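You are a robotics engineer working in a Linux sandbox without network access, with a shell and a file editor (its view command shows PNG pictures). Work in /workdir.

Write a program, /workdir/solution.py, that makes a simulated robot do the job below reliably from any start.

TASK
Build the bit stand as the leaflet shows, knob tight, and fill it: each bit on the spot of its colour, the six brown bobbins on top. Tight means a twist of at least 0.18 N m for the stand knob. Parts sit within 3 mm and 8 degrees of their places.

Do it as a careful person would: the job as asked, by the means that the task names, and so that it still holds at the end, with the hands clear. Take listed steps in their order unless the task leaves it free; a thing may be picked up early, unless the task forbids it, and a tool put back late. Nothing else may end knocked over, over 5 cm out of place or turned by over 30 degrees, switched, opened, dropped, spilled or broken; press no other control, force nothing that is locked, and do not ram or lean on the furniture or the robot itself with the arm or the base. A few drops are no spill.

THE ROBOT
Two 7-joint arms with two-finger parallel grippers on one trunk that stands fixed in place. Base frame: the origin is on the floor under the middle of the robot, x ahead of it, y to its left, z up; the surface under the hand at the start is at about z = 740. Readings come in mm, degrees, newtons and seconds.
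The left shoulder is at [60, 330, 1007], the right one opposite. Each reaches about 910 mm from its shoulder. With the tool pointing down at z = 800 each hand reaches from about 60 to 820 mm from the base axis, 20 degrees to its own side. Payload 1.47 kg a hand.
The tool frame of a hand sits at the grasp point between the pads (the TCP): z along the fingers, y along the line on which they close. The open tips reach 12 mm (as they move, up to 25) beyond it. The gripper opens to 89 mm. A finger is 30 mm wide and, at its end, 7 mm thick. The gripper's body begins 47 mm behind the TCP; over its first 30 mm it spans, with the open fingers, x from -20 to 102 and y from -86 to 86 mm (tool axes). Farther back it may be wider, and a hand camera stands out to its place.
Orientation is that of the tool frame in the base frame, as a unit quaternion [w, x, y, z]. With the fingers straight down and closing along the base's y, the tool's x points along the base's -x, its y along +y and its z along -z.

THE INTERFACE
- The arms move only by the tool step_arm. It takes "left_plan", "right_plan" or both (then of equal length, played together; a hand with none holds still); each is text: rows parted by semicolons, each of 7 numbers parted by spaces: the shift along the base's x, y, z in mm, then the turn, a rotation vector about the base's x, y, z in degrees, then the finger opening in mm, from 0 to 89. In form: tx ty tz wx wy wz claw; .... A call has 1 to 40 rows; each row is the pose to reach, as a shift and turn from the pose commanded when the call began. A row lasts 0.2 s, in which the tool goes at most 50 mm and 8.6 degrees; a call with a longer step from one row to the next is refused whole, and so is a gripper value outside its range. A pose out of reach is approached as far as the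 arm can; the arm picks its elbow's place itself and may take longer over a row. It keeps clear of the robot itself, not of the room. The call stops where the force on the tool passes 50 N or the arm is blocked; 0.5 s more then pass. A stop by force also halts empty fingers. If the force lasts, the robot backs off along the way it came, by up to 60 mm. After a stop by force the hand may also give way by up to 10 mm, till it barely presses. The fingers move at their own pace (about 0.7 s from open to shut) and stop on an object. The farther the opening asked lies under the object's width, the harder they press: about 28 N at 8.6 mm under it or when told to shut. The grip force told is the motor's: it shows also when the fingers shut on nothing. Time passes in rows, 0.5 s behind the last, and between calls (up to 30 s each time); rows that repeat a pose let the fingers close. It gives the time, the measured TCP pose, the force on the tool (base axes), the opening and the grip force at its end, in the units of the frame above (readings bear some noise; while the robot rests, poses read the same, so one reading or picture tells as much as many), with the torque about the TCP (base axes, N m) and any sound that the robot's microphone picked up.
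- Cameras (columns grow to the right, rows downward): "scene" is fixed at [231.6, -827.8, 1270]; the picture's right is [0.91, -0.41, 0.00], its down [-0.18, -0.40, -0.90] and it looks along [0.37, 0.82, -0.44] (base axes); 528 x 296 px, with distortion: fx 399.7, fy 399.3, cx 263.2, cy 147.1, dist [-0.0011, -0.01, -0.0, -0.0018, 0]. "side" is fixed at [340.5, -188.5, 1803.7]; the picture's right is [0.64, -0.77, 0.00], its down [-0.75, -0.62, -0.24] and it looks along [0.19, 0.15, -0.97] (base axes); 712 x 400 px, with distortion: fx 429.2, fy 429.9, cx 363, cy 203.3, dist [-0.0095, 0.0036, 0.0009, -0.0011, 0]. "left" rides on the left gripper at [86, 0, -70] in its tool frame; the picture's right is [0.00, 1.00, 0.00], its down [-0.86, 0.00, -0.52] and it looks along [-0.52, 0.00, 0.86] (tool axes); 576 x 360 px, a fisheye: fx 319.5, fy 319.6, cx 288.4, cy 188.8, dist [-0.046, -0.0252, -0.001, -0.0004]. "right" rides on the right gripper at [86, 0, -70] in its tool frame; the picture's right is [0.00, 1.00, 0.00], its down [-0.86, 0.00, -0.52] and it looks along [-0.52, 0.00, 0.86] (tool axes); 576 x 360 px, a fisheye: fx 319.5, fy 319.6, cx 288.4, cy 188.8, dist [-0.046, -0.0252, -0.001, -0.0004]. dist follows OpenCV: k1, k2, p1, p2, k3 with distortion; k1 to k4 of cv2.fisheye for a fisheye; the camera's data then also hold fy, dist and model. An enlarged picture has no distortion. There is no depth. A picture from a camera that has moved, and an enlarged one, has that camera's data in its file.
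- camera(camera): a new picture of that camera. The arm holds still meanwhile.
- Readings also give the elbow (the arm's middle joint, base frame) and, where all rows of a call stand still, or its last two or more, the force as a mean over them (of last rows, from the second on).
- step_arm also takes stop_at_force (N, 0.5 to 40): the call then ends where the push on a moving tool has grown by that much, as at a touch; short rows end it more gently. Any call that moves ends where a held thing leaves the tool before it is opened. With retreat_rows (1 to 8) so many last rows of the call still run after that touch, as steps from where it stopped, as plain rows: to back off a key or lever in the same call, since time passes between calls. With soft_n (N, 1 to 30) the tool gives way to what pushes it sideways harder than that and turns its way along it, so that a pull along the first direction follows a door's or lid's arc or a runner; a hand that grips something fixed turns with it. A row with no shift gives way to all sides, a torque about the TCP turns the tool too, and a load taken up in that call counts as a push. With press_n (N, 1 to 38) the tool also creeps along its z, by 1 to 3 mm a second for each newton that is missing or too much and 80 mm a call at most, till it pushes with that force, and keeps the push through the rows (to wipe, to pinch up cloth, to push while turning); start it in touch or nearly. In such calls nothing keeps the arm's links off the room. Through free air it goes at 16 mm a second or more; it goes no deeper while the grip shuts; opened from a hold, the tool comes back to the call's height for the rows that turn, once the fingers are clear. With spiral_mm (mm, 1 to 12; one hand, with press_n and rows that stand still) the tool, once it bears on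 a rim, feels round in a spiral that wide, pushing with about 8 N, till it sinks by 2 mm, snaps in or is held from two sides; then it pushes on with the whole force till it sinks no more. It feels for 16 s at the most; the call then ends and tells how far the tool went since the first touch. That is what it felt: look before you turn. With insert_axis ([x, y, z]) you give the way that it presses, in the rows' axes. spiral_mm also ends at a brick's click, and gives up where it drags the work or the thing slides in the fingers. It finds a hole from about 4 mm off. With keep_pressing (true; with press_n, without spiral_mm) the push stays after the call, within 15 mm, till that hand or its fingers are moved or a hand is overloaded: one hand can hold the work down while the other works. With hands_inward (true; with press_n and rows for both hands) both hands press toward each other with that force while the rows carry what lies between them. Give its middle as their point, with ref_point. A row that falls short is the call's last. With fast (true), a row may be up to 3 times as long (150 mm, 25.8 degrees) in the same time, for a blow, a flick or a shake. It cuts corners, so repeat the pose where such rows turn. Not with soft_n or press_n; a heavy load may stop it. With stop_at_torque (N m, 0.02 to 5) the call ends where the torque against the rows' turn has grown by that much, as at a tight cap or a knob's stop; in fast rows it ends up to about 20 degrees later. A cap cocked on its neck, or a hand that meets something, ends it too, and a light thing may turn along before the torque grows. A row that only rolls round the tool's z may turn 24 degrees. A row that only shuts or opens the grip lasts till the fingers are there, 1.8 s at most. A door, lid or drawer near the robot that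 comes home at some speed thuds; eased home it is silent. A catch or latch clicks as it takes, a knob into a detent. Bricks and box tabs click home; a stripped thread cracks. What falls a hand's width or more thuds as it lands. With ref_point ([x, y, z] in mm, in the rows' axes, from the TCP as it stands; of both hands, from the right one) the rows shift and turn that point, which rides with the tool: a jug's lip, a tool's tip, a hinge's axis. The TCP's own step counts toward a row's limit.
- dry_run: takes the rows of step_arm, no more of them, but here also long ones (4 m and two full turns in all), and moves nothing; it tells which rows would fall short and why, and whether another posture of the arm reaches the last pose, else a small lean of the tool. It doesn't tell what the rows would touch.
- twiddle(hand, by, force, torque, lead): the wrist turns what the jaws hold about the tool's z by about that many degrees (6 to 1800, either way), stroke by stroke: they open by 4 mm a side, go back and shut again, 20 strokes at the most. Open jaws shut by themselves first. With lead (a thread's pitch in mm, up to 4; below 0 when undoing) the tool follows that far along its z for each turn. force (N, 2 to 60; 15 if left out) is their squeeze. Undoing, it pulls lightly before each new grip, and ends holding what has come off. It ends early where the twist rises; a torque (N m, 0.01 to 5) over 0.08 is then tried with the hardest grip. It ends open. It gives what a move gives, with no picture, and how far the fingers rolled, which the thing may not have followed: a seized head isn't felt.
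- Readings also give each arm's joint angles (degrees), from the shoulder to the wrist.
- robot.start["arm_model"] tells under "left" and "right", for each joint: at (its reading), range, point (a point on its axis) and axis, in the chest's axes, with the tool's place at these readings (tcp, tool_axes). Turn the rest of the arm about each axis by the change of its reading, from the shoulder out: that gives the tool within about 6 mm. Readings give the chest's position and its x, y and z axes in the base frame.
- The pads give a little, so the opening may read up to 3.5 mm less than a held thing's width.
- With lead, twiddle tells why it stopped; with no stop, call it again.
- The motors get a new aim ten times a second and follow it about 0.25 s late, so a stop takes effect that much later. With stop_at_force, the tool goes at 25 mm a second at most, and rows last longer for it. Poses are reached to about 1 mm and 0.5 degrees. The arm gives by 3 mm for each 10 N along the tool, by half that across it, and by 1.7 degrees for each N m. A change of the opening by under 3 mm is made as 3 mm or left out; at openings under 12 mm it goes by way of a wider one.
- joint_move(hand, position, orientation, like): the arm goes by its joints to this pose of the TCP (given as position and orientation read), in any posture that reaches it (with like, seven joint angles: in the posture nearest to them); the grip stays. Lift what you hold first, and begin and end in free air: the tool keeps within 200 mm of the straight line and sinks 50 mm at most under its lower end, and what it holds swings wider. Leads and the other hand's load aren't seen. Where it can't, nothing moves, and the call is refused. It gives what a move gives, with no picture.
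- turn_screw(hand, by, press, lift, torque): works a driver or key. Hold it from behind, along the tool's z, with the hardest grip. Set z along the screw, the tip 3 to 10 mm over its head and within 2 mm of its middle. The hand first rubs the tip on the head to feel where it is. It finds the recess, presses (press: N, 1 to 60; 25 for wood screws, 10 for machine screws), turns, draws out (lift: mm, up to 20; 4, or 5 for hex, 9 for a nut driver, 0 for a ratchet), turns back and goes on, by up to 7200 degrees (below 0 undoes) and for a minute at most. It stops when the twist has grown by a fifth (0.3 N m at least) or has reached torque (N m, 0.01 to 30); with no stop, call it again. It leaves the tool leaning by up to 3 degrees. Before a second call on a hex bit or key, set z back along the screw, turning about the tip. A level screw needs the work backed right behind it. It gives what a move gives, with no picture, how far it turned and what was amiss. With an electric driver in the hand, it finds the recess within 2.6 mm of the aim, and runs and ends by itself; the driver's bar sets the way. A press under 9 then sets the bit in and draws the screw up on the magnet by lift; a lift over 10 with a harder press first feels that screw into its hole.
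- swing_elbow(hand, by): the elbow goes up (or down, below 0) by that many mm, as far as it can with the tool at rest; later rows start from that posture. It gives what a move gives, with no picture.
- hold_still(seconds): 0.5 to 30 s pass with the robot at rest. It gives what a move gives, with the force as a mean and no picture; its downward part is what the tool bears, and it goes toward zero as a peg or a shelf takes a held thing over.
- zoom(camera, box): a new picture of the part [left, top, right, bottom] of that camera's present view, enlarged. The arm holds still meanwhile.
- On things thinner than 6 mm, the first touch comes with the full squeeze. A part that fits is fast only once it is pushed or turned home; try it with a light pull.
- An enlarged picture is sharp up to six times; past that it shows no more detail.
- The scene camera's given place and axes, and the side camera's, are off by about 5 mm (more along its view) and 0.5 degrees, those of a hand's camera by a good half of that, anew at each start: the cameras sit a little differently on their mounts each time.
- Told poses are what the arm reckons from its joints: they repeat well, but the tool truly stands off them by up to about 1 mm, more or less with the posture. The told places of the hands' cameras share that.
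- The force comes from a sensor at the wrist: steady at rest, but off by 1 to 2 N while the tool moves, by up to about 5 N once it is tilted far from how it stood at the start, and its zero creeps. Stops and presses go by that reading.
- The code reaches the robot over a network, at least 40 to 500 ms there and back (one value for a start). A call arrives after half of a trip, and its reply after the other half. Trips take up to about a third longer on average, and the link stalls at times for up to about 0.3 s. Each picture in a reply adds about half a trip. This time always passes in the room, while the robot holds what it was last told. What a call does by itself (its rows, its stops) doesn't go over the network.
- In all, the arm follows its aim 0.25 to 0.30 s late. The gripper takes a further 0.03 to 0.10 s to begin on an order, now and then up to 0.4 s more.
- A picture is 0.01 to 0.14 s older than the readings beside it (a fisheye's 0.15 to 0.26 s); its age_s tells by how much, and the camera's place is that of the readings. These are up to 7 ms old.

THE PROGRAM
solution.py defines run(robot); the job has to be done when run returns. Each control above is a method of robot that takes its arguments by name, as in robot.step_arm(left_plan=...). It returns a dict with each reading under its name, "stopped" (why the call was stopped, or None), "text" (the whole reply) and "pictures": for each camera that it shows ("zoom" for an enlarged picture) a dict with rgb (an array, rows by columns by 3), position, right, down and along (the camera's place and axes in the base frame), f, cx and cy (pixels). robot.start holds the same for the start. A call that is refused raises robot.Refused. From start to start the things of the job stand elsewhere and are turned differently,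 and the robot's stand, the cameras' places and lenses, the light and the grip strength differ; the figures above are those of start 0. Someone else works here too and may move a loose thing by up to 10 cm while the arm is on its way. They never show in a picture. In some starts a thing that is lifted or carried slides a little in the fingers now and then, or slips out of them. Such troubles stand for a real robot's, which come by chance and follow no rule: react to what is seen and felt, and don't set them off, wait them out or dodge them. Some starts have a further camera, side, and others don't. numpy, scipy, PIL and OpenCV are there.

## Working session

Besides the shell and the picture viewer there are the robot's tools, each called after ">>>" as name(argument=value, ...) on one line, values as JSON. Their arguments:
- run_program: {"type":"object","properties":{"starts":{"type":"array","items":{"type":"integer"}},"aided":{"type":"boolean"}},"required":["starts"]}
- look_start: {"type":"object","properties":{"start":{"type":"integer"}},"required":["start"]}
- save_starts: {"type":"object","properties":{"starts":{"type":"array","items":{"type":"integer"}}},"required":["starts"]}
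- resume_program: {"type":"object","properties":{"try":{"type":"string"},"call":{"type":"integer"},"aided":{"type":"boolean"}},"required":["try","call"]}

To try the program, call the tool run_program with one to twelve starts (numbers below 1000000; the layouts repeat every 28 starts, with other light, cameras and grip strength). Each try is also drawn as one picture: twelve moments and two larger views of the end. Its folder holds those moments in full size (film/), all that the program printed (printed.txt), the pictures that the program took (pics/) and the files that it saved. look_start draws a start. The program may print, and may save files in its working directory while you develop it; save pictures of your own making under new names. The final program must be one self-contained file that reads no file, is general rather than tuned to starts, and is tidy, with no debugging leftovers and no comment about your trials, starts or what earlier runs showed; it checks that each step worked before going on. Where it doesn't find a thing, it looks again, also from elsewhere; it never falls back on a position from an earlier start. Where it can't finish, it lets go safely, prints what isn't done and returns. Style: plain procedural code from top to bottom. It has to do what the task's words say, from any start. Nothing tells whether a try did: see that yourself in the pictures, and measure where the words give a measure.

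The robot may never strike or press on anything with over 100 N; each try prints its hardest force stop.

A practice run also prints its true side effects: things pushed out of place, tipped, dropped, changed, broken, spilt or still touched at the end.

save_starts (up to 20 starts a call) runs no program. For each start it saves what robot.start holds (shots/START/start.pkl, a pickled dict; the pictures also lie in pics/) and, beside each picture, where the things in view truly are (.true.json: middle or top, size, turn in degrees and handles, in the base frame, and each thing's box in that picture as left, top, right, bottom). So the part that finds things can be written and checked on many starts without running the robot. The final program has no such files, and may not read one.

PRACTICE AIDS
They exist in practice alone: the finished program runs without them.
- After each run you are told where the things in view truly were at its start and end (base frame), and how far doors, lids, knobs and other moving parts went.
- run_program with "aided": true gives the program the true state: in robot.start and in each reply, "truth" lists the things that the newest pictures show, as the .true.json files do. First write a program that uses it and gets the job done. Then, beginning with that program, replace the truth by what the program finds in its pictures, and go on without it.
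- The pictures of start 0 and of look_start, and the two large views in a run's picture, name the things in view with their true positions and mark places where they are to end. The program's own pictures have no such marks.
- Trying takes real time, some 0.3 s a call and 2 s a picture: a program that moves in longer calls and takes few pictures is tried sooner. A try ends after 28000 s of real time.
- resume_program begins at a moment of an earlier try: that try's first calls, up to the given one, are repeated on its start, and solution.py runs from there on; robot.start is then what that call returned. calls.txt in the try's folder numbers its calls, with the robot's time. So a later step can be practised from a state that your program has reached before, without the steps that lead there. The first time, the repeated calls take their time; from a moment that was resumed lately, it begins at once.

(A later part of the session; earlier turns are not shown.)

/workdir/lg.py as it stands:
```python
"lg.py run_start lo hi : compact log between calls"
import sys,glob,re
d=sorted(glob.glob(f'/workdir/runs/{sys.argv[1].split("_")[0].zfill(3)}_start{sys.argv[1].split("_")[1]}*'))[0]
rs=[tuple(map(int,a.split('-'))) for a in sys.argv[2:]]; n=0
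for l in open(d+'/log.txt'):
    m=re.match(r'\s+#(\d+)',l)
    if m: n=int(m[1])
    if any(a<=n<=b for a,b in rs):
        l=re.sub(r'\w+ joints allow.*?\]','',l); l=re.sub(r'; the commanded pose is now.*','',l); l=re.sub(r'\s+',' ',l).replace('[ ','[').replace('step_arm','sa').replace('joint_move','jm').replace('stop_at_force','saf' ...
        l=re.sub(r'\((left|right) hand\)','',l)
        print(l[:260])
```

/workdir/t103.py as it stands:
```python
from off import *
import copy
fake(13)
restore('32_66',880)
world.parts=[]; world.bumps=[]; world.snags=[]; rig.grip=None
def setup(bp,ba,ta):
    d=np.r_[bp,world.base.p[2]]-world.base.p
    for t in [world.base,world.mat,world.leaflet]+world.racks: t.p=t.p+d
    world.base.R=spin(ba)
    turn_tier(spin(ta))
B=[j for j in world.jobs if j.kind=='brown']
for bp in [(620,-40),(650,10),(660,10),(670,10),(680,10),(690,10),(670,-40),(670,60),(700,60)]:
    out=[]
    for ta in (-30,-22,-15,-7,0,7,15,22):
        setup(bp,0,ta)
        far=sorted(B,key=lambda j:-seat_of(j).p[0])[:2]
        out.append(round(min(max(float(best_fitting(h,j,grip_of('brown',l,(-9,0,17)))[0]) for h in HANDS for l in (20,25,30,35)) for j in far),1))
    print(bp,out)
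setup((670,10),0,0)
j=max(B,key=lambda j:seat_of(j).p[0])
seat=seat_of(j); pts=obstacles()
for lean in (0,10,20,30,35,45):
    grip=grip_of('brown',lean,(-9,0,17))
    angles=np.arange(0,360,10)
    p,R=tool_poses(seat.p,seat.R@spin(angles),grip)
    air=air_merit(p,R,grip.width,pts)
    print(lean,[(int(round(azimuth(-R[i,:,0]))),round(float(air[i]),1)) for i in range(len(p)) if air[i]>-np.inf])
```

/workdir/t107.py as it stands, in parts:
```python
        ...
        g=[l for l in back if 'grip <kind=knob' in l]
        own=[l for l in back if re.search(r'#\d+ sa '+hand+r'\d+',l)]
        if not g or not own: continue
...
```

```bash
cd /workdir; sed -i "s/ sa '+hand+r'/ step_arm '+hand+r'/" t107.py; python t107.py | cut -c1-230; grep -c . runs/034_start97/log.txt; sed -n 846,847p runs/034_start97/log.txt | cut -c1-100
```

```text
021_start0 r grip [-0.14  0.02 14.21] touch [615.7 -40.4 905. ] knob z 890.8 after [ 0.1 -0.3 -3. ] True 27.5 27 34  1 80  0 66 57 | fingers rolled: 1010.0|strokes: 7 d[-0.04 -0.08 -0.19]
021_start1 r grip [ 0.45  0.07 14.66] touch [574.7 -33.  903.5] knob z 888.8 after [ 0.2 -0.3  0.4] True 23.9  30  27   0  92   0  61 142 | fingers rolled: 920.0|strokes: 6 d[ 0.99  0.74 -0.06]
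021_start10 r grip [-0.23 -0.06 13.42] touch [620.  -39.7 902. ] knob z 888.6 after [-0.3 -0.9 -2.1] True 23.1  28  36   0  78   0  67 146 | fingers rolled: 910.0|strokes: 6 d[-0.85  0.37 -0.32]
021_start11 r grip [-0.49  0.05 12.71] touch [621.   10.1 904.5] knob z 891.8 after [ 0.6  0.5 -1.2] True 28.5 32 41  0 69  0 70 81 | fingers rolled: 980.0|strokes: 6 d[0.92 0.5  0.3 ]
021_start13 r grip [ 0.31  0.05 14.81] touch [667.5  13.8 906.4] knob z 891.6 after [ 0.  -0.2 -1.4] True 27.9  30  56  -2  43   1  81 -38 | fingers rolled: 1100.0|strokes: 7 d[-3.42  3.11  0.35]
021_start3 r grip [ 0.2   0.11 12.98] touch [620.3 -40.  902.2] knob z 889.2 after [ 0.3 -0.6 -2.6] True 20.8 28 34  0 80  0 65 53 | fingers rolled: 1010.0|strokes: 7 d[-0.16  0.76 -0.83]
021_start4 r grip [-1.52  0.05 17.34] touch [619.4 -40.8 907.3] knob z 890.0 after [-0.1 -0.8 -3.4] False 28.4 28 34 -1 79  1 66 63 | fingers rolled: 1000.0|strokes: 7 d[ 0.01 -0.53  1.26]
021_start6 r grip [ 3.07  0.12 12.58] touch [621.2 -41.  910.7] knob z 898.1 after [ 0.5  0.  -2.8] False 27.5 27 35  0 78  0 68 59 | fingers rolled: 1010.0|strokes: 7 d[-0.15  0.23  2.21]
021_start9 r grip [ 0.2  -0.04 14.67] touch [573.2   9.5 902.9] knob z 888.2 after [ 1.4  0.6 -2.9] True 25.2  33  31   1  85   0  63 -11 | fingers rolled: 1080.0|strokes: 7 d[-0.53 -0.13  0.98]
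022_start29 r grip [5.900e-01 1.000e-02 1.402e+01] touch [578.4 -42.7 907.5] knob z 893.5 after [ 0.7 -2.4 -1.5] True 27.9  31  27  -2  91   0  62 144 | fingers rolled: 920.0|strokes: 6 d[-0.02  0.01 -0.93]
022_start30 r grip [ 7.000e-02 -1.000e-02  1.451e+01] touch [618.9 -40.4 902.8] knob z 888.3 after [ 1.2 -0.6  0.7] True 22.3 27 35  0 79  0 66 41 | fingers rolled: 1030.0|strokes: 7 d[-0.77 -0.43  0.51]
022_start31 r grip [-2.700e-01 -1.000e-02  1.479e+01] touch [617.9 -40.7 902.9] knob z 888.1 after [ 0.8 -0.5 -0.4] True 28.6 27 34  1 80 -1 65 61 | fingers rolled: 1000.0|strokes: 7 d[-0.37 -0.71  0.14]
022_start32 r grip [2.600e-01 1.000e-02 1.316e+01] touch [618.7 -39.3 905.1] knob z 891.9 after [ 0.  -1.7 -0.1] True 27.7 28 34 -1 79  0 66 38 | fingers rolled: 1030.0|strokes: 7 d[-1.82 -0.02 -0.66]
022_start33 r grip [ 0.25 -0.   13.82] touch [619.   11.  902.5] knob z 888.7 after [ 0.4 -0.4  0.1] True 26.1 30 41  2 69 -1 70 57 | fingers rolled: 1010.0|strokes: 7 d[-0.27  0.14 -0.1 ]
022_start34 r grip [ 0.21  0.05 13.24] touch [618.7 -39.5 901.1] knob z 887.9 after [ 1.4 -1.5 -4.1] True 27.6 27 34  0 80  0 65 56 | fingers rolled: 1010.0|strokes: 7 d[-0.84 -1.28  0.03]
022_start35 r grip [-0.52 -0.1  12.41] touch [617.9 -37.5 903.7] knob z 891.3 after [-0.8  1.3 -2.9] True 22.3 28 35  0 79 -1 67 58 | fingers rolled: 1010.0|strokes: 7 d[ 0.45 -0.02  0.46]
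022_start36 r grip [-0.1   0.08 15.37] touch [618.8 -39.7 903.5] knob z 888.1 after [ 1.3 -0.4 -1.6] True 28.5 27 35  0 79  0 66 50 | fingers rolled: 1020.0|strokes: 7 d[-0.3  -0.23  0.09]
022_start37 r grip [ 2.800e-01 -1.000e-02  1.341e+01] touch [572.9   9.3 901.7] knob z 888.3 after [ 1.   1.4 -2.7] True 27.1  32  32   2  84  -2  64 -72 | fingers rolled: 1150.0|strokes: 7 d[ 0.17 -0.83 -0.08]
022_start38 r grip [6.400e-01 1.000e-02 1.419e+01] touch [619.5 -39.9 903.8] knob z 889.6 after [ 0.2 -1.4 -0.5] True 23.8 26 35  1 79  0 67 55 | fingers rolled: 1010.0|strokes: 7 d[1.11 0.77 0.04]
024_start15 r grip [-0.05  0.02 13.87] touch [588.4 -30.5 902.9] knob z 889.0 after [ 0.9  0.1 -2.9] True 21.6  32  30  -3  87   1  63 102 | fingers rolled: 960.0|strokes: 6 d[-0.84 -0.18 -0.14]
024_start17 r grip [ 0.34 -0.11 13.67] touch [618.4 -40.  901. ] knob z 887.3 after [ 2.2 -1.9 -2.8] True 20.5 28 34  0 80  0 65 53 | fingers rolled: 1010.0|strokes: 7 d[-0.16  0.34  0.35]
024_start18 r grip [ 1.    0.06 14.55] touch [619.3 -39.7 904.7] knob z 890.2 after [ 2.6 -0.1  1.2] True 27.9 28 35  0 79 -1 66 22 | fingers rolled: 1050.0|strokes: 7 d[-0.5   0.33 -0.45]
024_start19 r grip [7.800e-01 1.000e-02 1.404e+01] touch [619.8  61.6 902.3] knob z 888.3 after [ 0.1 -2.2 -1.8] True 28.1  35  48   0  57   0  74 117 | fingers rolled: 940.0|strokes: 6 d[-0.45 -0.3   0.47]
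024_start20 r grip [-8.500e-01  1.000e-02  1.366e+01] touch [622.3 -41.1 904.1] knob z 890.4 after [-1.6  0.4 -1.3] True 26.6 27 35  0 79  1 66 39 | fingers rolled: 1030.0|strokes: 7 d[ 0.48 -1.14  0.24]
024_start21 r grip [-0.02  0.08 14.34] touch [670.5 -38.9 906.7] knob z 892.4 after [-0.1 -1.1 -0.9] True 27.6  25  46   1  59   0  74 -57 | fingers rolled: 1130.0|strokes: 7 d[-0.18  0.63  0.1 ]
024_start22 r grip [ 0.2   0.1  13.16] touch [617.6 -39.2 903.1] knob z 889.9 after [ 0.7 -0.4 -2.8] True 27.5 27 34  1 80  0 66 50 | fingers rolled: 1020.0|strokes: 7 d[-0.11  0.23 -0.06]
024_start23 r grip [-0.4   0.05 14.23] touch [613.3  66.8 905. ] knob z 890.8 after [ 0.1 -0.5 -2.7] True 28.0   35   48    1   57   -1   74 -100 | fingers rolled: 1170.0|strokes: 7 d[ 0.25 -0.05 -0.55]
024_start24 r grip [-2.000e-02 -1.000e-02  1.402e+01] touch [619.7 -40.1 904.2] knob z 890.2 after [ 0.2 -0.2 -1. ] True 27.4 28 34  0 80  0 66 50 | fingers rolled: 1020.0|strokes: 7 d[ 0.06 -0.23  0.04]
024_start25 r grip [-0.71  0.11 13.4 ] touch [605.1 -41.8 904.6] knob z 891.2 after [ 0.1 -0.6 -2.4] True 28.0  28  31   0  85   0  63 -23 | fingers rolled: 1100.0|strokes: 7 d[ 0.46 -0.3   0.29]
031_start50 r grip [ 0.92 -0.02 14.65] touch [618.6 -39.1 904.6] knob z 890.0 after [ 0.9 -2.3 -1.8] True 28.2 28 35  0 79  1 67 40 | fingers rolled: 1030.0|strokes: 7 d[ 0.15  0.27 -0.42]
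031_start51 r grip [ 0.24  0.1  14.09] touch [612.1  65.6 903.1] knob z 889.0 after [ 1.1 -0.9 -2.2] True 28.4 36 47  0 59  0 73 75 | fingers rolled: 990.0|strokes: 7 d[ 0.1  -0.29 -0.21]
031_start52 r grip [-0.08  0.03 13.88] touch [620.3 -39.7 903.1] knob z 889.2 after [ 0.7  0.6 -2.4] True 28.3 27 35  2 79 -2 66 68 | fingers rolled: 1000.0|strokes: 7 d[-0.17  0.69 -0.1 ]
031_start53 r grip [ 0.92 -0.03 14.27] touch [606.  -41.2 904.7] knob z 890.4 after [-1.  -1.5 -3. ] True 28.1  27  32   1  83  -1  65 146 | fingers rolled: 910.0|strokes: 6 d[ 0.44 -0.17 -0.01]
031_start68 r grip [-0.17 -0.02 13.79] touch [619.7 -40.3 903.9] knob z 890.1 after [ 1.1 -0.4 -1.9] True 27.9 27 34  0 80  0 66 37 | fingers rolled: 1030.0|strokes: 7 d[-0.55 -0.25  0.65]
031_start70 r grip [-0.69  0.02 13.  ] touch [621.2 -39.9 904. ] knob z 891.0 after [-1.1 -0.1 -2.1] True 28.0 27 35  1 79 -1 66 10 | fingers rolled: 1060.0|strokes: 7 d[ 0.11 -0.52 -0.7 ]
031_start71 r grip [-0.27  0.02 14.36] touch [597.9 -40.7 902. ] knob z 887.6 after [-0.1 -1.2 -1.9] True 28.1  30  31  -3  86   2  64 125 | fingers rolled: 940.0|strokes: 6 d[-0.22  0.32 -0.01]
031_start72 r grip [ 0.35 -0.08 14.85] touch [618.2 -38.7 902.4] knob z 887.5 after [ 0.3 -1.  -1.5] True 28.2 28 34  0 80  0 66 64 | fingers rolled: 1000.0|strokes: 7 d[-0.54  0.35  1.08]
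031_start74 r grip [-0.38  0.09 13.27] touch [621.3 -40.  904.2] knob z 890.9 after [-0.3  0.1 -2.5] True 27.2 28 35 -1 78  0 67 58 | fingers rolled: 1010.0|strokes: 7 d[0.43 0.27 0.4 ]
031_start77 r grip [ 0.44  0.05 14.18] touch [670.  -41.7 902.3] knob z 888.1 after [ 0.1  0.7 -2.4] True 21.7  24  46   2  61  -2  73 -70 | fingers rolled: 1140.0|strokes: 7 d[ 0.14 -0.04 -0.27]
031_start82 r grip [ 0.6   0.07 14.51] touch [620.7   9.  902.6] knob z 888.1 after [-0.1  1.  -3. ] True 27.2  30  41   1  68   0  71 -83 | fingers rolled: 1160.0|strokes: 7 d[ 1.53 -0.77 -0.52]
031_start83 r grip [-0.83  0.1  14.2 ] touch [618.7  10.3 902.5] knob z 888.3 after [-0.5  0.1 -1.3] True 28.1 31 40  1 70 -1 70 76 | fingers rolled: 990.0|strokes: 7 d[-2.47 -1.48  0.33]
032_start56 r grip [-0.07  0.08 13.43] touch [609.  -47.9 905.3] knob z 891.9 after [-0.9 -0.6 -1.8] True 27.7 28 31 -1 84  0 64 54 | fingers rolled: 1010.0|strokes: 7 d[-0.3  -0.18 -0.3 ]
032_start57 r grip [-0.43  0.05 13.97] touch [576.7 -32.9 903.3] knob z 889.3 after [ 0.4 -0.4 -1.9] True 28.0  31  28  -2  90   0  62 146 | fingers rolled: 910.0|strokes: 6 d[ 0.4   1.2  -0.02]
032_start59 r grip [-0.21 -0.02 13.82] touch [619.7 -40.3 903.1] knob z 889.3 after [ 0.4 -0.1 -1.8] True 27.7 26 34  2 80 -2 65 56 | fingers rolled: 1010.0|strokes: 7 d[-0.75 -0.09 -0.26]
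032_start60 r grip [ 0.37  0.08 13.41] touch [618.8 -39.3 901.9] knob z 888.5 after [ 1.2 -1.2 -2.7] True 27.5 28 35 -1 79  0 67 71 | fingers rolled: 1000.0|strokes: 7 d[ 0.02 -0.53  0.11]
032_start61 r grip [ 0.05 -0.06 14.51] touch [620.5   9.5 903. ] knob z 888.5 after [-0.1  0.6 -3.4] True 28.0   31   41    1   70    0   70 -100 | fingers rolled: 1170.0|strokes: 7 d[-0.49 -0.89 -0.16]
032_start62 r grip [ 0.95  0.04 13.46] touch [565.6 -39.4 900.9] knob z 887.4 after [ 1.6 -1.3 -3.3] True 27.9 30 25  0 95  0 60 57 | fingers rolled: 1030.0|strokes: 7 d[ 0.17  0.47 -0.06]
032_start63 r grip [ 0.62  0.03 13.98] touch [622.5 -41.  904.6] knob z 890.6 after [-0.2 -0.4 -1.8] True 27.5   25   35    3   79   -2   66 -114 | fingers rolled: 1190.0|strokes: 7 d[ 0.43  0.12 -0.16]
032_start64 r grip [-0.3   0.06 12.61] touch [620.6 -41.8 902.4] knob z 889.8 after [-0.2 -0.9 -0.5] True 21.2  27  35   1  79  -2  66 117 | fingers rolled: 950.0|strokes: 6 d[-0.5  -2.21 -0.06]
032_start65 r grip [ 0.56  0.02 13.89] touch [573.7  10.6 903.9] knob z 890.0 after [ 1.2 -0.8 -1.4] True 28.2 34 32  0 84  1 65 59 | fingers rolled: 1010.0|strokes: 7 d[-0.22  0.29  0.29]
032_start66 r grip [-0.06 -0.03 13.51] touch [618.4 -50.8 902.9] knob z 889.4 after [ 0.3  0.3 -1.2] True 28.1 27 33  0 81  0 65 64 | fingers rolled: 1000.0|strokes: 7 d[-0.37  0.02 -0.  ]
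032_start67 r grip [-0.08 -0.04 12.47] touch [617.7   9.  903.3] knob z 890.8 after [0.  0.4 0.8] True 28.0 31 40  1 70 -1 70 93 | fingers rolled: 970.0|strokes: 6 d[-4.31 -1.41 -0.98]
034_start87 r grip [-0.41  0.07 14.15] touch [620.6 -39.4 904.5] knob z 890.4 after [ 0.6 -1.4 -1.8] True 24.9 28 34  0 80  0 65 30 | fingers rolled: 1040.0|strokes: 7 d[ 0.56  0.56 -0.23]
034_start88 r grip [ 1.120e+00 -1.000e-02  1.215e+01] touch [621.1 -38.2 907.7] knob z 895.6 after [-0.7  0.2 -3.3] True 21.0 28 34  0 79 -1 66 46 | nothing fingers rolled: 120.0|strokes: 2 d[1.06 1.23 2.02]
034_start88 l grip [-8.000e-02  1.000e-02  1.719e+01] touch [620.  -39.8 906.3] knob z 889.1 after [ 1.4 -0.1 -2.8] True 21.0  32  45   3  62  -1  72 -38 | fingers rolled: 1030.0|strokes: 7 d[-1.56 -1.01 -1.79]
034_start89 r grip [-0.11 -0.03 13.7 ] touch [620.3   9.4 902.5] knob z 888.8 after [ 0.   1.1 -3.2] True 24.4  30  41   1  69  -1  71 -84 | fingers rolled: 1160.0|strokes: 7 d[ 0.19 -0.77 -0.13]
034_start90 r grip [-0.66  0.11 14.69] touch [622.1 -39.8 906.5] knob z 891.8 after [-1.6 -0.1 -1.5] True 28.1 27 35  0 78  0 67 61 | fingers rolled: 1010.0|strokes: 7 d[0.32 0.41 0.17]
034_start91 r grip [-0.000e+00 -1.000e-02  1.393e+01] touch [618.8 -39.1 901.8] knob z 887.9 after [ 1.9 -0.3 -0.8] True 28.3 27 35  1 79 -1 66 59 | fingers rolled: 1010.0|strokes: 7 d[-0.29 -0.11 -0.74]
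034_start93 r grip [-0.48  0.06 13.95] touch [574.8   9.2 905. ] knob z 891.0 after [ 0.   0.4 -2.2] True 21.9 33 31  0 85  0 64 14 | fingers rolled: 1060.0|strokes: 7 d[ 0.54 -1.3   0.58]
034_start95 r grip [-0.22 -0.07 14.34] touch [619.6  10.2 902.6] knob z 888.3 after [ 1.3 -1.  -2.7] True 27.1 32 41  0 69  1 70 74 | fingers rolled: 990.0|strokes: 7 d[0.83 0.04 0.14]
034_start96 r grip [-0.24 -0.04 13.34] touch [620.7 -39.8 903.1] knob z 889.8 after [ 0.3 -0.8 -0.6] True 21.2 28 35 -1 79  0 66 52 | fingers rolled: 1020.0|strokes: 7 d[0.55 1.14 0.36]
034_start97 r grip [ 0.68 -0.03 14.77] touch [670.3  10.4 905.8] knob z 891.0 after [-0.7  0.8 -2.7] True 27.7 30 56 -2 42  2 82 64 | nothing fingers rolled: 100.0|strokes: 2 d[ 0.32  0.12 -0.3 ]
034_start97 l grip [-0.02 -0.02 13.89] touch [671.9  10.  903. ] knob z 889.1 after [-1.2  1.4 -2.3] True 27.9  29  52  -2  50   2  78 142 | fingers rolled: 1210.0|strokes: 7 d[-0.7   0.09 -0.3 ]
034_start98 r grip [-0.58  0.06 14.12] touch [621.7 -40.8 904.6] knob z 890.5 after [ 0.   0.4 -0.6] True 27.7 28 35 -1 78  0 67 54 | fingers rolled: 1010.0|strokes: 7 d[ 1.28 -0.1   0.14]
034_start99 r grip [-0.6  -0.03 13.48] touch [600.8 -41.3 905.3] knob z 891.8 after [-0.7  0.  -1.9] True 25.0  29  31  -1  84   0  65 137 | fingers rolled: 920.0|strokes: 6 d[0.27 0.01 0.  ]
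1483
   #747 step_arm l4 {'press_n': 14, 'insert_axis': [0, 0, -1], 'keep_pressing': True} t1519 p[612.9 
   #748 twiddle r {'by': 1800, 'force': 15, 'torque': 0.26, 'lead': 1.5} t1538 p[669.6  11.2 903.1] 
```

```bash
cd /workdir; cat src/a_head.py | sed -n 1,110p; grep -n "def feel_down" -A14 src/b_arm.py; grep -n "knob" src/d_models.py; grep -n "def ground" -A14 src/*.py
```

```text
"""Builds the bit stand and fills it. Lengths are in mm, angles in degrees, poses are (position, rotation matrix)."""
from types import SimpleNamespace as Record

import cv2
import numpy as np
from scipy.optimize import least_squares
from scipy.spatial.transform import Rotation

cv2.setNumThreads(1)

HANDS = ("left", "right")
UP = np.array([0.0, 0.0, 1.0])
TABLE = 740.0
CRUISE = 975.0  # height of the TCP for long moves
WRIST = 247.0  # its distance from the middle of the wrist

rig = Record()  # the robot, its latest readings and its calibration
world = Record()  # what is known about the things on the table


class Setback(Exception):
    """A step did not work out; its caller looks again and repeats it."""


class Surprise(Setback):
    """The stand, or something else in the hand's way, is not where it was thought to be."""


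TROUBLES = (Setback, ValueError, LookupError, cv2.error)  # the last three: a picture or a plan held nothing to reckon with


# ---------------------------------------------------------------- geometry

def length(v):
    return np.linalg.norm(v, axis=-1)


def unit(v):
    v = np.asarray(v, float)
    return v / np.maximum(length(v), 1e-9)[..., None]


def turn(vector):
    return Rotation.from_rotvec(np.array(vector, float), degrees=True).as_matrix()


def turn_between(old, new):
    return Rotation.from_matrix(new @ np.swapaxes(old, -1, -2)).as_rotvec(degrees=True)


def spin(angle):
    return turn(np.multiply.outer(angle, UP))


def heading(angle):
    return spin(angle)[..., 0]


def azimuth(v):
    return np.degrees(np.arctan2(v[..., 1], v[..., 0]))


def wrap(angle, period=360.0):
    return (angle + period / 2) % period - period / 2


def flat(v):
    return np.asarray(v, float) * [1, 1, 0]


def at_height(point, z):
    return flat(point) + z * UP


def frame(z, x=(1, 0.12, 0.05)):
    """The rotation with this z axis whose x axis is nearest to x."""
    z = unit(z)
    x = unit(x - z * np.sum(z * x, -1, keepdims=True))
    return np.stack([x, np.cross(z, x), z], -1)


def ring(radius, z, centre=(0, 0), count=32):
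    return radius * heading(np.arange(count) * 360 / count) + [centre[0], centre[1], z]


def solid(profile, centre=(0, 0), count=32):
    """Points on a convex turned body; the profile lists (height, radius)."""
    return np.vstack([ring(radius, z, centre, count) for z, radius in profile])


def changed(record, **fields):
    return Record(**{**vars(record), **fields})


def placed(thing, points):
    """Points of a thing's own frame in the frame that its pose is given in."""
    return points @ thing.R.T + thing.p


def within(p, R, thing):
    """The thing with its pose given in the frame (p, R)."""
    return changed(thing, p=(thing.p - p) @ R, R=R.T @ thing.R)


def out_of(p, R, thing):
    return changed(thing, p=p + R @ thing.p, R=R @ thing.R)


def grid(*axes):
    return np.stack(np.meshgrid(*axes, indexing="ij"), -1)
139:def feel_down(hand, depth, force=3, stride=None, up=UP, **options):
140-    """Lowers the tool till it touches; tells how far it went."""
141-    before = pose(hand)[0]
142-    play(hand, rows_to(hand, before - depth * up, stride=stride or max(2, depth / 12)), stop_at_force=force, **options)
143-    return (before - pose(hand)[0]) @ up
144-
145-
146-def set_claw(hand, width):
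147-    rig.claw[hand] = float(np.clip(width, 0, 89))
148-    play(hand, np.zeros((3, 6)))
149-
150-
151-def swing(hand, goal, p=None, R=None, splits=3):
152-    """Goes to a posture by the joints. Where the tool would sag or stray on the way, goes by a raised halfway posture."""
153-    path = np.linspace(rig.readings[hand + "_joint angles"], goal, 11)
27:SEATS = {"spacer": 0.0, "tier": 30.3, "knob": 87.7}  # heights above the base's top
33:PROFILES["knob"] = [[(0, 11.2), (18.3, 11.2)], [(18.3, 15.1), (28, 15.1), (33.5, 9)]]
37:    "knob": [(1, 33.5, 9), (-1, 0, 11.2), (-1, 0, 4.2)],
41:    "black": 34.7, "white": 32.5, "brown": 35.5, "spacer": 15, "tier": 46, "knob": 23,
45:    "grey": (-0.6, 0.25), "white": (0.25, 2), "black": (-3, -0.55), "brown": (-1.2, 0.5), "spacer": (-3, 0.1), "knob": (-3, 0.1),
50:    "brown": (0.22, -0.09), "spacer": (0.12, 0.06), "knob": (0.15, 0.04),
src/e_scene.py:118:def ground(points):
src/e_scene.py-119-    """The height of the table, mat, rack or base under each point."""
src/e_scene.py-120-    height = np.full(np.shape(points)[:-1], world.table)
src/e_scene.py-121-    for top in [world.mat] + world.racks:
src/e_scene.py-122-        height = np.where((np.abs((points - top.p) @ top.R[:, :2]) < np.array(top.size) / 2).all(-1), top.p[2], height)
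src/e_scene.py-123-    return np.where(length(flat(points - world.base.p)) < BASE_RADIUS, world.base.p[2], height)
src/e_scene.py-124-
src/e_scene.py-125-
src/e_scene.py-126-def on_table(point):
src/e_scene.py-127-    return 190 < point[0] < 910 and abs(point[1]) < 680
src/e_scene.py-128-
src/e_scene.py-129-
src/e_scene.py-130-def behind_leaflet(points):
src/e_scene.py-131-    if world.leaflet is None:
src/e_scene.py-132-        return np.zeros(np.shape(points)[:-1], bool)
--
src/g_plan.py:59:def ground_gap(p, R, width):
src/g_plan.py-60-    """For rows of tool poses, how far the hand stays above the ground."""
src/g_plan.py-61-    boxes = hand_boxes(width)
src/g_plan.py-62-    tips = [(side * (12 + 4 * np.sin(a)), y, 21 + 4 * np.cos(a))
src/g_plan.py-63-            for side in (-1, 1) for y in boxes[0, 1] for a in (0, 0.52, 1.05, 1.57)]
src/g_plan.py-64-    points = np.vstack([tips] + [grid(*box).reshape(-1, 3) for box in boxes[1:]])
src/g_plan.py-65-    points = np.vstack([points, points * [1, -1, 1]])
src/g_plan.py-66-    points = p[:, None] + points @ R.transpose(0, 2, 1)
src/g_plan.py-67-    gaps = points[..., 2] - world.base.p[2]
src/g_plan.py-68-    low = gaps < 5
src/g_plan.py-69-    gaps[low] = points[low, 2] - ground(points[low])
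src/g_plan.py-70-    return gaps.min(1)
src/g_plan.py-71-
src/g_plan.py-72-
src/g_plan.py-73-def way_up(R):
```

```bash
cd /workdir; cat src/b_arm.py; cat tmp/ed.py
```

```text
# ---------------------------------------------------------------- arms

def connect(robot):
    start = robot.start
    rig.robot, rig.readings, rig.grip, rig.busy = robot, dict(start), None, None
    rig.claw = {hand: min(start[hand + "_grip_width"], 89) for hand in HANDS}
    rig.lens = {hand: start["pictures"].get(hand) or robot.camera(camera=hand)["pictures"][hand] for hand in HANDS}
    rig.offset = {hand: np.zeros(6) for hand in HANDS}
    rig.wood = {hand: np.array([0.14, -0.25]) for hand in HANDS}
    rig.arm = {}
    chest, chest_axes = np.array(start["chest position"]), np.array(start["chest axes"])
    for hand in HANDS:
        model = start["arm_model"][hand]
        rig.arm[hand] = Record(
            at=np.array(model["at"]), range=np.array(model["range"]), points=chest + model["point"] @ chest_axes,
            axes=unit(model["axis"] @ chest_axes), tcp=chest + model["tcp"] @ chest_axes,
            tool=(model["tool_axes"] @ chest_axes).T)


def shoulder(hand):
    return rig.arm[hand].points[0]


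def side_of(hand):
    return 1 if hand == "left" else -1


def other(hand):
    return "left" if hand == "right" else "right"


def pose(hand):
    w, x, y, z = rig.readings[hand + "_orientation"]
    return np.array(rig.readings[hand + "_position"], float), Rotation.from_quat([x, y, z, w]).as_matrix()


def opening(hand):
    return rig.readings[hand + "_grip_width"]


def load(hand):
    return -rig.readings[hand + "_ft_force"][2]


def forward(hand, joints):
    """For rows of joint angles: the tool's poses, and a point and an axis for every joint."""
    arm = rig.arm[hand]
    turns = turn(((joints - arm.at)[..., None] * arm.axes).reshape(-1, 3)).reshape(-1, 7, 3, 3)
    R, shift = np.tile(np.eye(3), (len(joints), 1, 1)), 0
    points, axes = [], []
    for i in range(7):
        points.append(R @ arm.points[i] + shift)
        axes.append(R @ arm.axes[i])
        R = R @ turns[:, i]
        shift = points[i] - R @ arm.points[i]
    return R @ arm.tcp + shift, R @ arm.tool, np.stack(points, 1), np.stack(axes, 1)


def postures(hand, p, R):
    """Elbow-up joint angles for rows of tool poses, and how many degrees each leaves to spare (below 0: out of reach)."""
    arm = rig.arm[hand]
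    p, R = np.reshape(p, (-1, 3)), np.reshape(R, (-1, 3, 3))
    joints = np.tile([0.0, 15, 0, 100, 0, 55, 0], (len(p), 1))
    joints[:, 0] = arm.axes[0, 2] * azimuth(p - WRIST * R[:, :, 2] - shoulder(hand))
    stiffness = np.array([0, 0, 0.3, 0, 0.1, 0])
    for i in range(32):
        tcp, tool, points, axes = forward(hand, joints)
        miss = np.hstack([(p - tcp) / 300, np.cross(tool[:, :, 2], R[:, :, 2])])
        tilts = np.cross(tool[:, None, :, 2], np.cross(axes, tool[:, None, :, 2]))
        J = np.concatenate([np.cross(axes, tcp[:, None] - points) / 300, tilts], 2)[:, :6]
        JJ = J @ J.transpose(0, 2, 1)
        pull = -np.radians(joints[:, :6]) * stiffness * (i < 24)
        wish = J @ miss[..., None] + 1e-3 * pull[..., None]
        change = np.degrees(np.linalg.solve(JJ + 1e-3 * np.eye(6), wish)[..., 0])
        joints[:, :6] += change * np.minimum(1, 20 / (np.abs(change).max(1, keepdims=True) + 1e-9))
    tcp, tool, points, axes = forward(hand, joints)
    joints[:, 6] = np.sum(turn_between(tool, R) * axes[:, 6], 1)
    spare = np.minimum(joints - arm.range[:, 0], arm.range[:, 1] - joints).min(1)
    elbow = (points[:, 3] - shoulder(hand)) * [1, side_of(hand), 1]
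    behind = np.where(elbow[:, 0] < 30, 32 - elbow[:, 1], 99)  # the elbow stays off what is behind and beside the shoulder
    across = np.minimum(length(flat(points[:, 5] - shoulder(other(hand)))) - 300, side_of(hand) * points[:, 5, 1] + 260) / 3
    spare = np.min([spare, joints[:, 3] - 27, behind, across], 0)
    missed = (length(p - tcp) > 1) | (np.sum(tool[:, :, 2] * R[:, :, 2], 1) < 0.9999)
    return joints, np.where(missed, -99, spare)


def command(name, **arguments):
    try:
        reply = getattr(rig.robot, name)(**arguments)
    except rig.robot.Refused as refusal:
        raise Setback(f"{name} was refused: {refusal}")
    rig.readings.update(reply)
    return reply


def play(hand, rows, **options):
    """Plays rows of (shift, turn) at the present opening; tells why the call stopped, if it did."""
    plan = "; ".join(" ".join(f"{v:.3f}" for v in [*row, rig.claw[hand]]) for row in rows)
    stopped = command("step_arm", **{hand + "_plan": plan}, **options)["stopped"]
    if stopped and "left the tool" in stopped:
        raise Setback("the part slipped out of the fingers")
    return stopped


def bump(hand):
    """Notes the pose in which the hand met something, so that it comes from another side next time."""
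    world.bumps.append(pose(hand))
    raise Surprise(f"the {hand} hand met something on its way")


def arrive(hand, p, stopped):
    if stopped:
        bump(hand)
    if length(pose(hand)[0] - p) > 6:
        raise Surprise(f"the {hand} hand did not get where it was sent")


def rows_to(hand, p, R=None, stride=40.0):
    p0, R0 = pose(hand)
    whole = np.r_[p - p0, np.zeros(3) if R is None else turn_between(R0, R)]
    count = int(np.clip(np.ceil(max(length(whole[:3]) / stride, length(whole[3:]) / 8)), 1, 40))
    return np.outer(np.arange(1, count + 1) / count, whole)


def glide(hand, p, R=None, **options):
    """Moves the tool along a straight line; goes on once if it falls short, as it does after a push."""
    stopped = play(hand, rows_to(hand, p, R), **options)
    if not stopped and length(pose(hand)[0] - p) > 2.5:
        stopped = play(hand, rows_to(hand, p, R), **options)
    arrive(hand, p, stopped)


def nudge(hand, shift, **options):
    glide(hand, pose(hand)[0] + shift, **options)


def feel_down(hand, depth, force=3, stride=None, up=UP, **options):
    """Lowers the tool till it touches; tells how far it went."""
    before = pose(hand)[0]
    play(hand, rows_to(hand, before - depth * up, stride=stride or max(2, depth / 12)), stop_at_force=force, **options)
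    return (before - pose(hand)[0]) @ up


def set_claw(hand, width):
    rig.claw[hand] = float(np.clip(width, 0, 89))
    play(hand, np.zeros((3, 6)))


def swing(hand, goal, p=None, R=None, splits=3):
    """Goes to a posture by the joints. Where the tool would sag or stray on the way, goes by a raised halfway posture."""
    path = np.linspace(rig.readings[hand + "_joint angles"], goal, 11)
    tcps, tools = forward(hand, path)[:2]
    strays = tcps - np.linspace(tcps[0], tcps[-1], 11)
    if splits == 0 or (strays[:, 2].min() > -30 and length(strays).max() < 150):
        x, y, z, w = Rotation.from_matrix(tools[-1] if R is None else R).as_quat().tolist()
        position = (tcps[-1] if p is None else p).tolist()
        try:
            reply = command("joint_move", hand=hand, position=position, orientation=[w, x, y, z], like=goal.tolist())
        except Setback:
            if splits == 0:
                raise
        else:
            if reply["stopped"]:
                raise Setback(f"the {hand} arm was stopped on its way: {reply['stopped']}")
            return
    halfways = path[5] + np.outer(np.arange(-20, 21), [0, 0.6, 0, 0.8, 0, 0, 0])
    swing(hand, halfways[np.abs(forward(hand, halfways)[0][:, 2] - tcps[[0, -1], 2].mean() - 15).argmin()], splits=splits - 1)
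    swing(hand, goal, p, R, splits - 1)


def joint_move(hand, p, R):
    joints, spare = postures(hand, p, R)
    if spare[0] < 3:
        raise Setback(f"a pose is out of the {hand} arm's reach")
    swing(hand, joints[0], p, R)


def above(hand, p, R, share=1.0):
    """The point at this share of the way up to cruising height; that way bends inward where the arm would be stretched."""
    lift = np.maximum(CRUISE - p[..., 2:], 0) * UP
    reach = p + lift - WRIST * R[..., 2] - shoulder(hand)
    return p + share * lift - share ** 2 * np.clip(length(reach) - 700, 0, 0.4 * length(lift))[..., None] * unit(flat(reach))


def climb(hand, p, R, shares, **options):
    """Follows the way up from a pose, or down to it."""
    points = np.array([above(hand, p, R, share) for share in shares])
    arrive(hand, points[-1], play(hand, np.c_[points - pose(hand)[0], 0 * points], **options))


def rise(hand):
    if pose(hand)[0][2] < CRUISE - 15:
        climb(hand, *pose(hand), np.linspace(0, 1, 7)[1:])


def park(hand):
    """Takes the hand to its side of the table, from where its camera overlooks the stand."""
    p, inward = np.array([450, 495 * side_of(hand), 1015]), unit([0.3, -side_of(hand), 0])
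    if length(pose(hand)[0] - p) > 20:
        rise(hand)
        joint_move(hand, p, frame(0.5 * inward - UP, -inward))


def travel(hand, p, R):
    """Goes up, over and carefully down to a pose, with the other arm out of the way unless it is at work."""
    if rig.busy != other(hand):
        park(other(hand))
    rise(hand)
    joint_move(hand, above(hand, p, R), R)
    if p[2] < CRUISE - 1:
        climb(hand, p, R, np.linspace(1, 0, 7)[1:], stop_at_force=5)
def sub(f,a,b,n=1):
    s=open(f'/workdir/src/{f}.py').read(); assert s.count(a)>=1,(f,a[:60]); assert n==0 or s.count(a)==n,(f,a[:60],s.count(a)); open(f'/workdir/src/{f}.py','w').write(s.replace(a,b))
def cut(f,name,new):
    "replace a top-level def"
    import re
    s=open(f'/workdir/src/{f}.py').read(); m=re.search(r'^def '+name+r'\(.*?(?=^\S|\Z)',s,re.S|re.M); assert m,name
    body=m[0]; tail=body[len(body.rstrip('\n')):]
    open(f'/workdir/src/{f}.py','w').write(s[:m.start()]+((new.strip('\n')+tail) if new else '')+s[m.end():])
```

```bash
cd /workdir; cat t106.py; grep -n "MAT_SIZE" src/*.py | head; grep -n -m3 "slipped\|not in the fingers" runs/034_start92/log.txt; ls runs/034_start92/state | sort -n | head -50 | tr '\n' ' '
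```

```text
exec(open('t103.py').read().split("for bp in")[0])
t=job_of('tier'); k=job_of('knob'); t.done=False; k.done=False
for bp,ba in [((670,0),13),((680,0),13),((690,0),13),((700,60),13),((700,-50),-40)]:
    setup(bp,ba,ba); out=[]
    for h in HANDS:
        for l in (0,10,20):
            g=grip_of('tier',l); m,p,R=best_fitting(h,t,g); out.append((round(float(m),1),round(float(wrap(azimuth((R@g.R)[:,0]),60)))))
    print(bp,ba,out,[best_fitting(h,k,grip_of('knob',0,17*UP))[0] for h in HANDS])
src/d_models.py:71:MAT_SIZE, LEAFLET_SIZE, LEAFLET_LEAN = (310, 761), (297, 420), 20
src/e_scene.py:94:    beyond = (MAP - world.mat.p) @ world.mat.R[:, 0] > MAT_SIZE[0] / 2 + 4
src/e_scene.py:112:    world.mat = find_slab(views, MAT_SIZE, np.empty((0, 3)), mat_top, np.arange(-10, 10.1, 0.5))
src/g_plan.py:44:    points += [placed(world.base, BASE_SKIN), placed(world.mat, slab_rim(MAT_SIZE, 8))]
tip128.pk tip196.pk tip234.pk tip436.pk 74.pkl 99.pkl 140.pkl 165.pkl 207.pkl 244.pkl 270.pkl 335.pkl 384.pkl 408.pkl 445.pkl 495.pkl 544.pkl 593.pkl 642.pkl 691.pkl 740.pkl 789.pkl 838.pkl 887.pkl 936.pkl 985.pkl 1040.pkl 1089.pkl 1138.pkl 
```

```bash
cd /workdir; grep -v "^ " runs/034_start92/log.txt | head -20 | cut -c1-150; python lg.py 34_92 384-412 | cut -c1-170
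```

```text
=== grey bit call 74 t116 real 172 cpu 23
=== grey bit call 99 t193 real 213 cpu 27
=== green bit call 140 t269 real 273 cpu 30
=== green bit call 165 t328 real 312 cpu 34
=== blue bit call 207 t409 real 372 cpu 38
=== orange bit call 244 t481 real 427 cpu 42
orange bit: the left arm was stopped on its way: stopped (left hand): the held thing left the tool; the commanded pose is now the measured one
=== orange bit call 270 t541 real 468 cpu 49
orange bit: no loose orange part is in sight
=== orange bit call 335 t655 real 560 cpu 66
orange bit: no loose orange part is in sight
=== pink bit call 384 t736 real 630 cpu 80
=== pink bit call 408 t795 real 669 cpu 84
=== orange bit call 445 t865 real 722 cpu 88
orange bit: no loose orange part is in sight
=== orange bit call 495 t950 real 794 cpu 102
orange bit: no loose orange part is in sight
=== orange bit call 544 t1034 real 863 cpu 116
orange bit: no loose orange part is in sight
=== orange bit call 593 t1119 real 986 cpu 130
 #385 jm l t743 p[695.4 81.4 980.8] w88.4 g0.1 F[0.6 -0.2 0. ] M0.01 J[28 21 -6 102 -28 26 25] 
 #388 jm l t747 p[723.8 173.9 980.8] w88.4 g0.1 F[0.2 -0.2 0.2] M-0.01 J[6 21 7 102 26 25 -23] 
 stock 1.9s pink86@769,119,758/-0.0 purple76@705,101,761/-0.0 
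 plan_fitting 0.6s <kind=pink p=[768.57 118.99 757.69] R=[0.61 0.79 -0.03] score=0.86> [[right, left], None] 
 plan_shifting 0.7s [left, <kind=pink p=[-6. 0. 20.] R=[-1. 0. -0.] lean=90.00 touch=[0. 0. 0.]>, [763.14 116.23 777.66], z[0.09 -0.1 -0.99]] 
 #391 sa l3 t754 p[723.7 173.6 980.7] w21.1 g0.0 F[0.3 -0.2 -0.3] M-0.01 J[6 21 7 102 26 25 -23] 
 #392 jm l t756 p[725.6 127.8 975.3] w21.1 g0.1 F[0.3 -0.1 -0.2] M-0.02 J[14 44 4 53 2 76 -112] 
 #393 sa l6 {'saf': 5} t764 p[760. 118.8 809.5] w21.1 g0.0 F[0.3 -0.2 -0.1] M-0.01 J[14 61 4 52 1 61 -112] 
 fit measured n[395] d[-0.21 0.5 0. ] t[-0.12 0.09 0.06] s0.68 
 fit measured n[395] d[0.16 0.85 -0.7 ] t[0.36 -0.27 0.14] s0.69 
 fit measured n[395] d[0. -0. 0.] t[0.02 -0.01 0.04] s0.67 
 #396 sa l1 t767 p[759.8 118.9 809.1] w21.1 g0.0 F[0.2 0. -0.1] M-0.01 J[14 61 4 52 1 61 -112] 
 #397 sa l12 {'saf': 3} t770 p[763.3 116.5 778. ] w21.1 g0.0 F[0.5 -0.1 0. ] M-0.02 J[14 65 4 50 0 59 -112] 
 #398 sa l3 t771 p[763.3 116.6 777.9] w15.5 g27.6 F[0.3 0.1 0. ] M-0.01 J[14 65 4 50 0 59 -112] 
 #399 sa l2 t773 p[759. 120.8 827.2] w15.5 g27.8 F[0.2 -0.2 -0.1] M-0.01 J[13 59 5 52 0 62 -112] 
 fit check_grip n[401] d[0.01 0.06 0.05] t[0.08 -0.07 -0.59] s0.74 
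 fit check_grip n[401] d[0.17 0.22 -0.15] t[0.27 -0.23 -0.57] s0.74 
 grip <kind=pink p=[-6.03 0.02 20.22] R=[-1. -0.01 0. ] lean=90.00 touch=[0. 0. 0.] hand=left> 
 #402 sa l6 t777 p[726.8 129.9 975.2] w15.5 g27.9 F[0.1 0. 0.1] M-0.03 J[14 44 3 53 2 76 -112] 
 #403 jm l t779 p[706. 166.1 975. ] w15.5 g28.2 F[0.4 -0.3 -0.1] M-0.01 J[15 44 -1 51 0 84 -66] 
 #404 sa l6 {'saf': 5} t787 p[717.1 164.1 791.8] w15.5 g27.8 F[0.1 0. -0.4] M-0.01 J[14 53 0 66 0 61 -66] 
 #405 sa l9 {'saf': 2} t790 p[717.8 163.9 777.6] w15.5 g27.8 F[0.3 -0.1 0.3] M-0.01 J[14 55 0 66 0 59 -66] STOP row 9 : touch; the commanded pose now lies on the row's li
 #406 sa l3 t792 p[717.8 164. 777.6] w21.1 g0.1 F[0.1 -0.2 0.1] M-0.01 J[14 55 0 66 0 59 -66] 
 #407 sa l1 t792 p[717.4 163.7 812.8] w21.1 g0.1 F[0.1 0.3 0.3] M-0.02 J[14 52 0 66 0 63 -65] 
 #408 sa l6 t795 p[706.3 166.6 975. ] w21.1 g0.1 F[0.2 -0.2 0.2] M-0.02 J[14 44 1 51 -1 84 -65] 
=== pink bit call 408 t795 real 669 cpu 84 
 #409 sa l3 t797 p[706.3 166.7 974.5] w88.4 g0.0 F[0.1 0.2 -0.5] M-0.01 J[14 44 1 51 -1 84 -65] 
 #410 jm l t800 p[652.9 127.5 980.3] w88.4 g0.1 F[0.5 -0.4 0. ] M0.03 J[26 11 -6 115 -33 23 29] 
```

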